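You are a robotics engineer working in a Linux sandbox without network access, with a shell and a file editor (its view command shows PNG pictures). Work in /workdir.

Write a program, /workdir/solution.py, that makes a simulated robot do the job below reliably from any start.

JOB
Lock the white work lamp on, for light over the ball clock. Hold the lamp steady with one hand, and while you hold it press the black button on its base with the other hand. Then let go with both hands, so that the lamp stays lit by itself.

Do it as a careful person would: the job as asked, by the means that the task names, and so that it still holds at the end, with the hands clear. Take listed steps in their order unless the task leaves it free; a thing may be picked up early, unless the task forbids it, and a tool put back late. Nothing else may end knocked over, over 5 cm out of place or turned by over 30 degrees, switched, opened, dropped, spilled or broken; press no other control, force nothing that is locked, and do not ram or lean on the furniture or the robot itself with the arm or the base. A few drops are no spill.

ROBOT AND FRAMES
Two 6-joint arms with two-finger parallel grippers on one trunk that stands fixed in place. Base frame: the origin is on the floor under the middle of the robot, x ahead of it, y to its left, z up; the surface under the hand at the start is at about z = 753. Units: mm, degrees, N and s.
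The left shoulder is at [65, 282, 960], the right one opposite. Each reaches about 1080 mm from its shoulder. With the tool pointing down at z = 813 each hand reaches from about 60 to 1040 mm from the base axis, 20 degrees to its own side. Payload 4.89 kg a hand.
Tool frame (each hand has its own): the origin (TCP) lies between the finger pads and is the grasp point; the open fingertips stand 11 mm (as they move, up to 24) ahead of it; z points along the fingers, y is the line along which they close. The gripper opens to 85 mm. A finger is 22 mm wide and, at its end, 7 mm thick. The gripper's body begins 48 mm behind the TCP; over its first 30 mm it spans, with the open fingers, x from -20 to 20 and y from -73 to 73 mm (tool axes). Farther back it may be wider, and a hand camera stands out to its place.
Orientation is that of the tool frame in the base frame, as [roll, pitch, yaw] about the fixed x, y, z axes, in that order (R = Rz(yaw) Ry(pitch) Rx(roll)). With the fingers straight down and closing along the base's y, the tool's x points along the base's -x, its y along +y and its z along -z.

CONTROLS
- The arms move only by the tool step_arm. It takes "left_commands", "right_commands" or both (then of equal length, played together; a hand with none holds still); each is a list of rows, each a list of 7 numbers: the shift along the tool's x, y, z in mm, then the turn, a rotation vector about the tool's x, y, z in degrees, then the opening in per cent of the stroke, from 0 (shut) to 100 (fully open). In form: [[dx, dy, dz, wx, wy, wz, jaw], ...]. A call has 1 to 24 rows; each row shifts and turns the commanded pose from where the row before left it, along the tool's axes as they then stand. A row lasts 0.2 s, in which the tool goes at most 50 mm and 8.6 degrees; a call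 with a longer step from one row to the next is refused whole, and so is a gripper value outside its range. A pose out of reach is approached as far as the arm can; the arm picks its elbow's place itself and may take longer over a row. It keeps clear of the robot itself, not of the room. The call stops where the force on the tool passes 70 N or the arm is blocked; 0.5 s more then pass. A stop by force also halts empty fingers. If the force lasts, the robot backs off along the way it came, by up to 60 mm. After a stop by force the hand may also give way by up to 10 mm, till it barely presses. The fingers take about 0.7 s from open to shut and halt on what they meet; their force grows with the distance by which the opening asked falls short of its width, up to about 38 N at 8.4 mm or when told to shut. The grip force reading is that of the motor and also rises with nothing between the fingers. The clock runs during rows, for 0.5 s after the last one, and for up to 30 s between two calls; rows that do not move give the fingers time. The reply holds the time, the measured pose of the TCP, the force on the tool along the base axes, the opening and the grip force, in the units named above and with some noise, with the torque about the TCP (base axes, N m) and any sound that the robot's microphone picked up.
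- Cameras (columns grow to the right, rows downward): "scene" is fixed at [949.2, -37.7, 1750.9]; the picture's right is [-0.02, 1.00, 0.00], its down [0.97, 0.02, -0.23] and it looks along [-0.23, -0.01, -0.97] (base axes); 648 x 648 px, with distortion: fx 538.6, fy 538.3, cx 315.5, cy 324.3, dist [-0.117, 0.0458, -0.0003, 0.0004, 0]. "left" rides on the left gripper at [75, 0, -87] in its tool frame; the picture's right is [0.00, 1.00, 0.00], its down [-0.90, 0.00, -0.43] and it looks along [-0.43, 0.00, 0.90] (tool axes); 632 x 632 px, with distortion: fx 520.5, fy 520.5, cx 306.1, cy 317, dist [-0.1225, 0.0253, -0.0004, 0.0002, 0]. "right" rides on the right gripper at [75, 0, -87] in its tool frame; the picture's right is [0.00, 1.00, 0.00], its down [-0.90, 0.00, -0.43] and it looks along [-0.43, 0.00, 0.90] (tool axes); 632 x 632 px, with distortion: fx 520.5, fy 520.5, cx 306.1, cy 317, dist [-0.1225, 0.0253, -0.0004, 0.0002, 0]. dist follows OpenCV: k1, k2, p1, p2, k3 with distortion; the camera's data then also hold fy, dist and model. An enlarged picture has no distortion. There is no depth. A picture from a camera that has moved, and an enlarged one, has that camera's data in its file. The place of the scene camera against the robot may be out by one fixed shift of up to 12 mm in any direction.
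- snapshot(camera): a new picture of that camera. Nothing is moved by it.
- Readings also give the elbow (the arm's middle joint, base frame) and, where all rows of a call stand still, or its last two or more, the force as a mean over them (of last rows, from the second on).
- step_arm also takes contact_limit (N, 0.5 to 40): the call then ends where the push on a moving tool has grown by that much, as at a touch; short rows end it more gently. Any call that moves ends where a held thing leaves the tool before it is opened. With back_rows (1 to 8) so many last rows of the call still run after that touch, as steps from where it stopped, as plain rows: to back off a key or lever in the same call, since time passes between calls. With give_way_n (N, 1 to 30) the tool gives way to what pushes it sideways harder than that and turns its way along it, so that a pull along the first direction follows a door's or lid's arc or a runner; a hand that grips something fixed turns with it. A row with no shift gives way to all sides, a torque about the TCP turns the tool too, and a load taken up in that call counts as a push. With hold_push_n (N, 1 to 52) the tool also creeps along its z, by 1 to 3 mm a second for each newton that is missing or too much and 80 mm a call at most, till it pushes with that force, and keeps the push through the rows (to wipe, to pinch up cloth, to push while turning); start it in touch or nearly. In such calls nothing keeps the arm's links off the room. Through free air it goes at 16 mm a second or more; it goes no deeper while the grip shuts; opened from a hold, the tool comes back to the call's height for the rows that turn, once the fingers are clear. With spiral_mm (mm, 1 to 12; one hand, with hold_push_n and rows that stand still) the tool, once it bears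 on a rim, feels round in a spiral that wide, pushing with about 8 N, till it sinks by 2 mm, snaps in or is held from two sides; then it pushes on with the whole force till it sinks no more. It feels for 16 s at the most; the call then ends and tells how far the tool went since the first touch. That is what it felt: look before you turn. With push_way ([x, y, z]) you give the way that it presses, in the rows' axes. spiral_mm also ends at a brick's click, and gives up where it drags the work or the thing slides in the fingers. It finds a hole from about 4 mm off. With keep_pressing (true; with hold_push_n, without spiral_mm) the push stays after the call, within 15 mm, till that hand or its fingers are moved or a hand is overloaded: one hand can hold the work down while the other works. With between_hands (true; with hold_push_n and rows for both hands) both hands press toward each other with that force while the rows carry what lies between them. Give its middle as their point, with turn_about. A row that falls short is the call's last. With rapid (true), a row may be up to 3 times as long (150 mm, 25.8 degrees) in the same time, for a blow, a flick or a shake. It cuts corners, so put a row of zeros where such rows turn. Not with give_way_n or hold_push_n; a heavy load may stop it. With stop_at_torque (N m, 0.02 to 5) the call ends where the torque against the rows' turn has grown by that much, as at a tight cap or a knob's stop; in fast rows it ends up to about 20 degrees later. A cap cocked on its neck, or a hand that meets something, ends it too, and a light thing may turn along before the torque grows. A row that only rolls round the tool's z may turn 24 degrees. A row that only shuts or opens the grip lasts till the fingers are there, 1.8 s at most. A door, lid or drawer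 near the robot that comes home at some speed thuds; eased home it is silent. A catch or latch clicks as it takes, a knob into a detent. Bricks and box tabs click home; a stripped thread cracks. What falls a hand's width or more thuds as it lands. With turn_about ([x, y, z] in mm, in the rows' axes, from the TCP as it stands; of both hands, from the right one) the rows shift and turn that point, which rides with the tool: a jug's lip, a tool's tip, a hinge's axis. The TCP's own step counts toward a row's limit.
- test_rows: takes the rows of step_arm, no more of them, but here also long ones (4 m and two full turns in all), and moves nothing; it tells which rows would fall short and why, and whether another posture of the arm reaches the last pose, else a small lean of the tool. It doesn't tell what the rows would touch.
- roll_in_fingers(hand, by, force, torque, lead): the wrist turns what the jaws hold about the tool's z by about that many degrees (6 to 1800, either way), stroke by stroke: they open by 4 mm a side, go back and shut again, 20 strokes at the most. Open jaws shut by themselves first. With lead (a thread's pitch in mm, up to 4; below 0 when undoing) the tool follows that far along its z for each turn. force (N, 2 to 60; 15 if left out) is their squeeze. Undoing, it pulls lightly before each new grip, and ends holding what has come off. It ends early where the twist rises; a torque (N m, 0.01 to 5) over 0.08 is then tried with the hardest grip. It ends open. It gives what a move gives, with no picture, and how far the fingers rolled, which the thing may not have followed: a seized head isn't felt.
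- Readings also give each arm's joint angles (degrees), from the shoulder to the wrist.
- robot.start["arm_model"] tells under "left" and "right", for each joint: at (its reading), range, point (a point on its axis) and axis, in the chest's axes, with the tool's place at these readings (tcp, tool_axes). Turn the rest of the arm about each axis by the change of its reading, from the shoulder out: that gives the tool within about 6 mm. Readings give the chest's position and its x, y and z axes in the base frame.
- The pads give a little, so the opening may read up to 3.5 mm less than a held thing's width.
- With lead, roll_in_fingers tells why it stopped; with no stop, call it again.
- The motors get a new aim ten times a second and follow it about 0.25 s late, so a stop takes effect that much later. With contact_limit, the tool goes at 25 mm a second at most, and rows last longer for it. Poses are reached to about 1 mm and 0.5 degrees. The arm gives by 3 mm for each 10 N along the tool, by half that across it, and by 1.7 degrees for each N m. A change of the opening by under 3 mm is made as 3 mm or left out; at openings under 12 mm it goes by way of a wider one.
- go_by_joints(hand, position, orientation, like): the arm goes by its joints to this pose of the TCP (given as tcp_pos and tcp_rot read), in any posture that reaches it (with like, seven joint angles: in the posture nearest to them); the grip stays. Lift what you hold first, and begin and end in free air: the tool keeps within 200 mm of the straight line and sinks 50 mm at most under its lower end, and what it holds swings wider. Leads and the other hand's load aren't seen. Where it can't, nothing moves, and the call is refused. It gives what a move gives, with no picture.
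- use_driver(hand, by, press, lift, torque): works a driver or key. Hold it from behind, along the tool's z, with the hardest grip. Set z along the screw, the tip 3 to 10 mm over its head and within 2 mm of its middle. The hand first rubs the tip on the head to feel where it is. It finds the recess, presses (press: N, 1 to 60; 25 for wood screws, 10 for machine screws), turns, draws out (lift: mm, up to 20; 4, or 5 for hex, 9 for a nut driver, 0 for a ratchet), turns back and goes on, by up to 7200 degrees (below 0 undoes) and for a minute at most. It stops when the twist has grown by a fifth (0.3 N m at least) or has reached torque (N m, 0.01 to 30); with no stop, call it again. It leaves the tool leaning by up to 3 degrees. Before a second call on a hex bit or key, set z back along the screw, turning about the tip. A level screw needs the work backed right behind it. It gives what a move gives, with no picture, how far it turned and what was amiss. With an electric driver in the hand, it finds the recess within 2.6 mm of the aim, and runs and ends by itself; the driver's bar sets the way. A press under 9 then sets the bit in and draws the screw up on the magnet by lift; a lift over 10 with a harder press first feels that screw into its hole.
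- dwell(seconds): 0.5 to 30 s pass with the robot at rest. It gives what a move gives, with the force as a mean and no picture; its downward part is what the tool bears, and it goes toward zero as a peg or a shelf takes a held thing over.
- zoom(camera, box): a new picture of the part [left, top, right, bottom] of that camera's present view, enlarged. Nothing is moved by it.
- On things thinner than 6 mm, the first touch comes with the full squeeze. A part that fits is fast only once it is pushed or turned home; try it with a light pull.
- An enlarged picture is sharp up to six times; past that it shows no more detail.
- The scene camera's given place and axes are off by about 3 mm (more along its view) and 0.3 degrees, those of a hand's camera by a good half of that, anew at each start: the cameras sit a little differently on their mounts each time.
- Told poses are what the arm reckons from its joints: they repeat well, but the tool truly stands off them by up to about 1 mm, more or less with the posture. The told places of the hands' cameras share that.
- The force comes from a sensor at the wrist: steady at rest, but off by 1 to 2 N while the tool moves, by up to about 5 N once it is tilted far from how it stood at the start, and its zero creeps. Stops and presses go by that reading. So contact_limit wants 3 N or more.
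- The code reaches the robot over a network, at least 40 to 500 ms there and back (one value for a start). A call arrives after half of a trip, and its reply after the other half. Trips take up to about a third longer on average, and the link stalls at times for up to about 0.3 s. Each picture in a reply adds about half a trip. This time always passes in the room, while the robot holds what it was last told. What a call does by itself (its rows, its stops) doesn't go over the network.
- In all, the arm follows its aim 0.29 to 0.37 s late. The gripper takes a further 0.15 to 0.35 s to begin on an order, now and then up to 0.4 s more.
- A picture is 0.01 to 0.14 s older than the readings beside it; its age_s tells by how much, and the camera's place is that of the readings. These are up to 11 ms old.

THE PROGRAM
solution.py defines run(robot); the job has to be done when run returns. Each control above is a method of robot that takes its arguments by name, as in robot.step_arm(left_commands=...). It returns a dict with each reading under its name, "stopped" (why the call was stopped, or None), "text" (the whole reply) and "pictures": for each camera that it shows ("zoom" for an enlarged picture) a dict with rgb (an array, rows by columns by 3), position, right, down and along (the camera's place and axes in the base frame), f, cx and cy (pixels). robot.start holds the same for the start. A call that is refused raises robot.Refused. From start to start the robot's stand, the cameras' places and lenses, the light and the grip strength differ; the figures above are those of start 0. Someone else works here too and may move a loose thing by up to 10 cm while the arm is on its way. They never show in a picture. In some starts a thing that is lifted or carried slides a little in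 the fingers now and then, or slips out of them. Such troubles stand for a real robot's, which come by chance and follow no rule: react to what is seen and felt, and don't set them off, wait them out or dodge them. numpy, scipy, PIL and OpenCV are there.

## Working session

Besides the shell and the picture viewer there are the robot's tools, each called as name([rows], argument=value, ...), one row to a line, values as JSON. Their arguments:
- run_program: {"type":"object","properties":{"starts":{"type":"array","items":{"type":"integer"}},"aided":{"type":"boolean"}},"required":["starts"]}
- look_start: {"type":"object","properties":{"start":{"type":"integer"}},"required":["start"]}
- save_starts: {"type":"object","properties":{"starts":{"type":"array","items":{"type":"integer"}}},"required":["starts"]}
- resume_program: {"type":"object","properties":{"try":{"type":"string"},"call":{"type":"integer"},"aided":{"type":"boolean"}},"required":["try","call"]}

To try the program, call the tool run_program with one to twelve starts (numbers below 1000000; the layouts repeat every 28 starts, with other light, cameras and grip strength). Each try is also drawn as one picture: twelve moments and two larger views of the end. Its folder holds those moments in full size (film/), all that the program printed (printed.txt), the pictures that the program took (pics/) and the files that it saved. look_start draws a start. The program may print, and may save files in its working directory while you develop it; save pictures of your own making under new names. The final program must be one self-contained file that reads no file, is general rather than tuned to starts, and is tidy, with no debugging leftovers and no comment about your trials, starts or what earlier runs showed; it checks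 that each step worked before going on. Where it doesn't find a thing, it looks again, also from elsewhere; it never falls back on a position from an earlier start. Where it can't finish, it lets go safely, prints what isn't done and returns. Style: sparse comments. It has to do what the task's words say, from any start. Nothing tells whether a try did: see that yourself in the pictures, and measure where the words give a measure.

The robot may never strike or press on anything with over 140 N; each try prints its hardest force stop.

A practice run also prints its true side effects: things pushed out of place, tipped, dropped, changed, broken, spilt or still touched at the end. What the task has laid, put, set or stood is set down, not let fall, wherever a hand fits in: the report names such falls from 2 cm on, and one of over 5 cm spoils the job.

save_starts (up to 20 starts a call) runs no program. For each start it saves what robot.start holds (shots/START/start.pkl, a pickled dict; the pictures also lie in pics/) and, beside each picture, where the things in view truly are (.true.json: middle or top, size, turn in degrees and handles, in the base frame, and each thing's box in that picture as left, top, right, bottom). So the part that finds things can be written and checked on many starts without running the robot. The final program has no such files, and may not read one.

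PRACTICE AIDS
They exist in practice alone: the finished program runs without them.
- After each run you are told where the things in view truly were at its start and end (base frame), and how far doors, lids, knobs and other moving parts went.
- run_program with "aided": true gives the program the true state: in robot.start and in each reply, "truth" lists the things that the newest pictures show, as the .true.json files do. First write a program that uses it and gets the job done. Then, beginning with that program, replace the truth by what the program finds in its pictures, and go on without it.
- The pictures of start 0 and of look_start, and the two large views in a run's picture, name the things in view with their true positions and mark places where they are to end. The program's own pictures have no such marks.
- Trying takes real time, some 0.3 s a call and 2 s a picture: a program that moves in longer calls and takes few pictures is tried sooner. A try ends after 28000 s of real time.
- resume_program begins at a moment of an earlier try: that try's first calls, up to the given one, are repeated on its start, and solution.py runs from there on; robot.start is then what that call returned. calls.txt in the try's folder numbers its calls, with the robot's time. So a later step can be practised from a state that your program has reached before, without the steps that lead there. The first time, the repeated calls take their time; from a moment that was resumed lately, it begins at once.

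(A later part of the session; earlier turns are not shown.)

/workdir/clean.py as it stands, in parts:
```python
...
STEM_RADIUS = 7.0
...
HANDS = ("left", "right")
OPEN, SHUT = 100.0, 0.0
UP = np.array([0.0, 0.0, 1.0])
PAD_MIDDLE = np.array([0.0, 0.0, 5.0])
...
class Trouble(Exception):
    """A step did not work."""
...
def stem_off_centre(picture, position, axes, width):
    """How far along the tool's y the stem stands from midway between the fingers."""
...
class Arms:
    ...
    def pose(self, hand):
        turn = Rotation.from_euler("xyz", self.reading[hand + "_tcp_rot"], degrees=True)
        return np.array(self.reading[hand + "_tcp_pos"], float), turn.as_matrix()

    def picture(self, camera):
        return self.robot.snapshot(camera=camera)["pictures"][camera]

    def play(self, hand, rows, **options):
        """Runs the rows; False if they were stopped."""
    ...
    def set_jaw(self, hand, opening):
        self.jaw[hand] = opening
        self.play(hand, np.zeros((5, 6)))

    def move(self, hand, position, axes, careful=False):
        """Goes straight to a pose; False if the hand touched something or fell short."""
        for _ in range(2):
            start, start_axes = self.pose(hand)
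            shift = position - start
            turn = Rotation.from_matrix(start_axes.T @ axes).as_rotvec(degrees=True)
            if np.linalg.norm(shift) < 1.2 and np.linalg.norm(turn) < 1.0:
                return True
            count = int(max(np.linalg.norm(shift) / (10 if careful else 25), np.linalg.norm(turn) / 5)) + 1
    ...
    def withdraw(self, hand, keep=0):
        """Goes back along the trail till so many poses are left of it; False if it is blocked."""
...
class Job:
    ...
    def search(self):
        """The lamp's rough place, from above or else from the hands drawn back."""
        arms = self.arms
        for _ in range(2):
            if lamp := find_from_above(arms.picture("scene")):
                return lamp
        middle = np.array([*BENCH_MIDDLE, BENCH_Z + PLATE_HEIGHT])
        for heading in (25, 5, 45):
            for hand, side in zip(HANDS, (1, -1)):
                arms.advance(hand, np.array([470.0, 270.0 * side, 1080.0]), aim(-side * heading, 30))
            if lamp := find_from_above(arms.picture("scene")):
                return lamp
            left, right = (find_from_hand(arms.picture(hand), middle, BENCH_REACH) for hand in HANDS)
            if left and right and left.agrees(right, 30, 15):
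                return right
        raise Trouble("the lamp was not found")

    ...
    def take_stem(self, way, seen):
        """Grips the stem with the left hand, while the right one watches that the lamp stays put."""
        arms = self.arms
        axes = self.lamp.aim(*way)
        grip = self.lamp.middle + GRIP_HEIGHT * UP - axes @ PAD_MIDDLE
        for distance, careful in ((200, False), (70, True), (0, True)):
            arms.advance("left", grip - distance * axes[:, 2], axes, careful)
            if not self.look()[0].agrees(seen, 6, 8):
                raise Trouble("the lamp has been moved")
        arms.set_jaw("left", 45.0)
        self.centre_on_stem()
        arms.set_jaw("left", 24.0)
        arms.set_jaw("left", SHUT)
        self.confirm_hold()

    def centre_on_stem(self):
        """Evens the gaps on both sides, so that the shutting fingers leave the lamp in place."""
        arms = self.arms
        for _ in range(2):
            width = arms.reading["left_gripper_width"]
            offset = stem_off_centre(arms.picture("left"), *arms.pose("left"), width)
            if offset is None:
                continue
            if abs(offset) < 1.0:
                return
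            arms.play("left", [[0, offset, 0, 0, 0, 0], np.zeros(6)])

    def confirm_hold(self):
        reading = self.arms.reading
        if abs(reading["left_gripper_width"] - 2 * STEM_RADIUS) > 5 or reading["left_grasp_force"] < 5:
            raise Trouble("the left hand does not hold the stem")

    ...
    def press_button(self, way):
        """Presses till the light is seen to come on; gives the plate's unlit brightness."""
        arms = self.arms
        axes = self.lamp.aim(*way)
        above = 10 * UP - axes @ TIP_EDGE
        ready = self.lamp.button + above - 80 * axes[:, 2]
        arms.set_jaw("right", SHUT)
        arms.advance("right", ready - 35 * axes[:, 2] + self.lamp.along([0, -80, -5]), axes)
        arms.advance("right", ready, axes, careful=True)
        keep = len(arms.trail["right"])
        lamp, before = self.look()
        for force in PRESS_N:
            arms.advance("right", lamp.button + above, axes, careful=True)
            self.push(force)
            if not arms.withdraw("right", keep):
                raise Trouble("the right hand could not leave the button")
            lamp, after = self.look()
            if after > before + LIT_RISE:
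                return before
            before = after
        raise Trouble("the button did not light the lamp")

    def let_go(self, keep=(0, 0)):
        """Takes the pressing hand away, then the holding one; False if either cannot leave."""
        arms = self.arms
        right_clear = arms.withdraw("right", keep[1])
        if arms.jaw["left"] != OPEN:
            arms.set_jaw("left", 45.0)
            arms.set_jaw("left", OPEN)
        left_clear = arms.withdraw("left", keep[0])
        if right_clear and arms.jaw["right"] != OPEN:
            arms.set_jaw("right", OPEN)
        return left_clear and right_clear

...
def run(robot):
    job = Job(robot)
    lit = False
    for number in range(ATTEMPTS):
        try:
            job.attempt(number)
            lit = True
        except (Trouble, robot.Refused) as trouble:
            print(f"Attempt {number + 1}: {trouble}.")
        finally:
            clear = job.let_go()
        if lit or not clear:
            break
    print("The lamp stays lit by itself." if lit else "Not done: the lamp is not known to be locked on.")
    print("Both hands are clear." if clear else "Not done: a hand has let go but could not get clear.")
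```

View /workdir/v/ends_010.png

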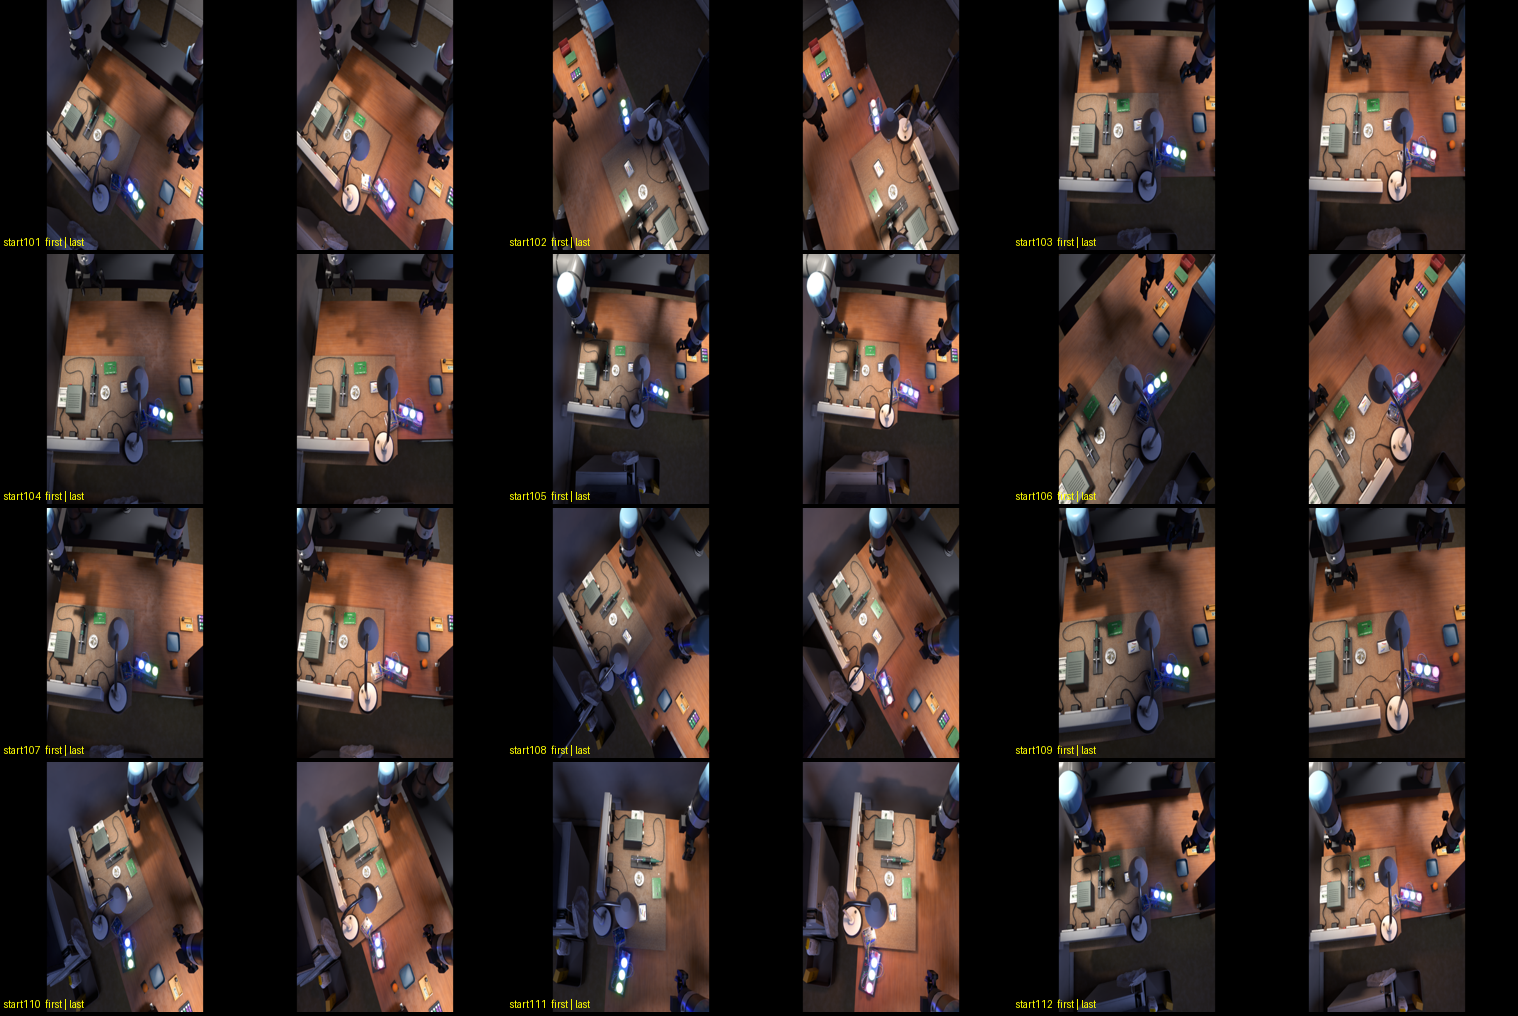

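```bash
cd /workdir && python - <<'EOF'
s=open('solution.py').read()
def rep(a,b):
    global s
    assert s.count(a)==1,(a,s.count(a))
    s=s.replace(a,b)
rep("OPEN, SHUT = 100.0, 0.0\n","OPEN, AJAR, NARROW, SHUT = 100.0, 45.0, 24.0, 0.0\n")
rep('''        self.play(hand, np.zeros((5, 6)))

''','''        self.play(hand, np.zeros((5, 6)))

    def release(self, hand):
        """Opens the fingers in two stages; False if they do not part."""
        if self.jaw[hand] != OPEN:
            self.set_jaw(hand, AJAR)
            self.set_jaw(hand, OPEN)
        return self.width(hand) > 70

''')
rep('''    def picture(self, camera):
''','''    def width(self, hand):
        return self.reading[hand + "_gripper_width"]

    def picture(self, camera):
''')
rep('''        arms.set_jaw("left", 45.0)
        self.centre_on_stem()
        arms.set_jaw("left", 24.0)
''','''        arms.set_jaw("left", AJAR)
        self.centre_on_stem()
        arms.set_jaw("left", NARROW)
''')
rep('''            width = arms.reading["left_gripper_width"]
            offset = stem_off_centre(arms.picture("left"), *arms.pose("left"), width)
''','''            offset = stem_off_centre(arms.picture("left"), *arms.pose("left"), arms.width("left"))
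''')
rep('''        reading = self.arms.reading
        if abs(reading["left_gripper_width"] - 2 * STEM_RADIUS) > 5 or reading["left_grasp_force"] < 5:
''','''        arms = self.arms
        if abs(arms.width("left") - 2 * STEM_RADIUS) > 5 or arms.reading["left_grasp_force"] < 5:
''')
rep('''        arms.set_jaw("right", SHUT)
''','''        arms.set_jaw("right", SHUT)
        if arms.width("right") > 5:
            raise Trouble("the right hand's fingers did not shut")
''')
rep('''        if arms.jaw["left"] != OPEN:
            arms.set_jaw("left", 45.0)
            arms.set_jaw("left", OPEN)
        left_clear = arms.withdraw("left", keep[0])
        if right_clear and arms.jaw["right"] != OPEN:
            arms.set_jaw("right", OPEN)
        return''','''        left_clear = arms.release("left") and arms.withdraw("left", keep[0])
        if right_clear:
            arms.release("right")
        return''')
rep("Not done: a hand has let go but could not get clear.","Not done: a hand could not get clear.")
open('solution.py','w').write(s)
EOF
cp solution.py clean.py && python - <<'EOF'
import ast,re
s=open('/workdir/solution.py').read(); t=ast.parse(s)
names=[n.id for a in t.body if isinstance(a,ast.Assign) for x in a.targets for n in ast.walk(x) if isinstance(n,ast.Name)]
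names+=[n.name for n in ast.walk(t) if isinstance(n,(ast.FunctionDef,ast.ClassDef))]
names+=[a.asname or a.name for n in t.body if isinstance(n,(ast.Import,ast.ImportFrom)) for a in n.names]
print('unused:',[n for n in names if len(re.findall(r'\b'+n+r'\b',s))<2], 'longest line',max(map(len,s.splitlines())))
EOF
sed -n 284,510p solution.py
```

```text
unused: ['run'] longest line 112
# ---------------------------------------------------------------- moving

class Arms:
    """Straight moves of the hands, with a trail by which each can leave the way it came."""

    def __init__(self, robot):
        self.robot = robot
        self.reading = robot.start
        self.jaw = dict.fromkeys(HANDS, OPEN)
        self.trail = {hand: [] for hand in HANDS}

    def pose(self, hand):
        turn = Rotation.from_euler("xyz", self.reading[hand + "_tcp_rot"], degrees=True)
        return np.array(self.reading[hand + "_tcp_pos"], float), turn.as_matrix()

    def width(self, hand):
        return self.reading[hand + "_gripper_width"]

    def picture(self, camera):
        return self.robot.snapshot(camera=camera)["pictures"][camera]

    def play(self, hand, rows, **options):
        """Runs the rows; False if they were stopped."""
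        rows = [[*map(float, row), self.jaw[hand]] for row in rows]
        for first in range(0, len(rows), 24):
            self.reading = self.robot.step_arm(**{hand + "_commands": rows[first:first + 24]}, **options)
            if self.reading["stopped"]:
                return False
        return True

    def set_jaw(self, hand, opening):
        self.jaw[hand] = opening
        self.play(hand, np.zeros((5, 6)))

    def release(self, hand):
        """Opens the fingers in two stages; False if they do not part."""
        if self.jaw[hand] != OPEN:
            self.set_jaw(hand, AJAR)
            self.set_jaw(hand, OPEN)
        return self.width(hand) > 70

    def move(self, hand, position, axes, careful=False):
        """Goes straight to a pose; False if the hand touched something or fell short."""
        for _ in range(2):
            start, start_axes = self.pose(hand)
            shift = position - start
            turn = Rotation.from_matrix(start_axes.T @ axes).as_rotvec(degrees=True)
            if np.linalg.norm(shift) < 1.2 and np.linalg.norm(turn) < 1.0:
                return True
            count = int(max(np.linalg.norm(shift) / (10 if careful else 25), np.linalg.norm(turn) / 5)) + 1
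            rows = [np.r_[Rotation.from_rotvec(-turn * i / count, degrees=True).apply(start_axes.T @ shift),
                          turn] / count for i in range(count)]
            if not self.play(hand, rows, **({"contact_limit": TOUCH_N} if careful else {})):
                return False
        return np.linalg.norm(position - self.pose(hand)[0]) < 3.0

    def advance(self, hand, position, axes, careful=False):
        self.trail[hand].append(self.pose(hand))
        if not self.move(hand, position, axes, careful):
            raise Trouble(f"the {hand} hand's way was blocked ({self.reading['stopped'] or 'out of reach'})")

    def withdraw(self, hand, keep=0):
        """Goes back along the trail till so many poses are left of it; False if it is blocked."""
        while len(self.trail[hand]) > keep:
            if not self.move(hand, *self.trail[hand][-1]):
                return False
            self.trail[hand].pop()
        return True


# ---------------------------------------------------------------- the job

class Job:
    def __init__(self, robot):
        self.robot = robot
        self.arms = Arms(robot)
        self.lamp = None

    def search(self):
        """The lamp's rough place, from above or else from the hands drawn back."""
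        arms = self.arms
        for _ in range(2):
            if lamp := find_from_above(arms.picture("scene")):
                return lamp
        middle = np.array([*BENCH_MIDDLE, BENCH_Z + PLATE_HEIGHT])
        for heading in (25, 5, 45):
            for hand, side in zip(HANDS, (1, -1)):
                arms.advance(hand, np.array([470.0, 270.0 * side, 1080.0]), aim(-side * heading, 30))
            if lamp := find_from_above(arms.picture("scene")):
                return lamp
            left, right = (find_from_hand(arms.picture(hand), middle, BENCH_REACH) for hand in HANDS)
            if left and right and left.agrees(right, 30, 15):
                return right
        raise Trouble("the lamp was not found")

    def survey(self, rough):
        """Brings both hands' cameras near the base and measures the lamp from two sides."""
        arms = self.arms
        for lift in (0, 40, -25):
            arms.advance("left", rough.middle + rough.along([-130, 200, 230 + lift]), rough.aim(-57, 28))
            arms.advance("right", rough.middle + rough.along([-190, -180, 220 + lift]), rough.aim(42, 28))
            pictures = [arms.picture(hand) for hand in HANDS]
            left, right = (find_from_hand(picture, rough.middle, 130) for picture in pictures)
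            if left and right and left.agrees(right, 25, 10):
                lamp = cross_bearings(pictures, (left, right))
                if lamp.agrees(rough, 35, 15):
                    return lamp, right
                rough = lamp
            else:
                rough = find_from_above(arms.picture("scene")) or rough
        raise Trouble("the lamp's base and button were not made out")

    def look(self):
        """The lamp as the right hand's camera sees it now, and the light on its plate."""
        for _ in range(3):
            picture = self.arms.picture("right")
            lamp = find_from_hand(picture, self.lamp.middle, 40)
            if lamp and lamp.agrees(self.lamp, 20, 12):
                return lamp, plate_light(picture, lamp)
        raise Trouble("the lamp is no longer where it was seen")

    def take_stem(self, way, seen):
        """Grips the stem with the left hand, while the right one watches that the lamp stays put."""
        arms = self.arms
        axes = self.lamp.aim(*way)
        grip = self.lamp.middle + GRIP_HEIGHT * UP - axes @ PAD_MIDDLE
        for distance, careful in ((200, False), (70, True), (0, True)):
            arms.advance("left", grip - distance * axes[:, 2], axes, careful)
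            if not self.look()[0].agrees(seen, 6, 8):
                raise Trouble("the lamp has been moved")
        arms.set_jaw("left", AJAR)
        self.centre_on_stem()
        arms.set_jaw("left", NARROW)
        arms.set_jaw("left", SHUT)
        self.confirm_hold()

    def centre_on_stem(self):
        """Evens the gaps on both sides, so that the shutting fingers leave the lamp in place."""
        arms = self.arms
        for _ in range(2):
            offset = stem_off_centre(arms.picture("left"), *arms.pose("left"), arms.width("left"))
            if offset is None:
                continue
            if abs(offset) < 1.0:
                return
            arms.play("left", [[0, offset, 0, 0, 0, 0], np.zeros(6)])

    def confirm_hold(self):
        arms = self.arms
        if abs(arms.width("left") - 2 * STEM_RADIUS) > 5 or arms.reading["left_grasp_force"] < 5:
            raise Trouble("the left hand does not hold the stem")

    def push(self, force):
        """Presses straight down till the touch, a little further to the button's stop, and lifts off."""
        down = np.r_[self.arms.pose("right")[1].T @ -UP, 0, 0, 0]
        self.confirm_hold()
        self.arms.play("right", [4 * down] + [down] * 21 + [2 * down, 0 * down],
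                       contact_limit=force, back_rows=2)
        self.confirm_hold()
        self.arms.play("right", [-4 * down] * 5)

    def press_button(self, way):
        """Presses till the light is seen to come on; gives the plate's unlit brightness."""
        arms = self.arms
        axes = self.lamp.aim(*way)
        above = 10 * UP - axes @ TIP_EDGE
        ready = self.lamp.button + above - 80 * axes[:, 2]
        arms.set_jaw("right", SHUT)
        if arms.width("right") > 5:
            raise Trouble("the right hand's fingers did not shut")
        arms.advance("right", ready - 35 * axes[:, 2] + self.lamp.along([0, -80, -5]), axes)
        arms.advance("right", ready, axes, careful=True)
        keep = len(arms.trail["right"])
        lamp, before = self.look()
        for force in PRESS_N:
            arms.advance("right", lamp.button + above, axes, careful=True)
            self.push(force)
            if not arms.withdraw("right", keep):
                raise Trouble("the right hand could not leave the button")
            lamp, after = self.look()
            if after > before + LIT_RISE:
                return before
            before = after
        raise Trouble("the button did not light the lamp")

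    def let_go(self, keep=(0, 0)):
        """Takes the pressing hand away, then the holding one; False if either cannot leave."""
        arms = self.arms
        right_clear = arms.withdraw("right", keep[1])
        left_clear = arms.release("left") and arms.withdraw("left", keep[0])
        if right_clear:
            arms.release("right")
        return left_clear and right_clear

    def attempt(self, number):
        self.lamp, seen = self.survey(self.search())
        keep = [len(self.arms.trail[hand]) for hand in HANDS]
        self.take_stem(GRIP_WAYS[number % len(GRIP_WAYS)], seen)
        unlit = self.press_button(PRESS_WAYS[number % len(PRESS_WAYS)])
        if not self.let_go(keep):
            raise Trouble("a hand could not leave the lamp")
        self.robot.dwell(seconds=1.5)
        if self.look()[1] < unlit + LIT_RISE:
            raise Trouble("the lamp did not stay lit")


def run(robot):
    job = Job(robot)
    lit = False
    for number in range(ATTEMPTS):
        try:
            job.attempt(number)
            lit = True
        except (Trouble, robot.Refused) as trouble:
            print(f"Attempt {number + 1}: {trouble}.")
        finally:
            clear = job.let_go()
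        if lit or not clear:
            break
    print("The lamp stays lit by itself." if lit else "Not done: the lamp is not known to be locked on.")
    print("Both hands are clear." if clear else "Not done: a hand could not get clear.")
```

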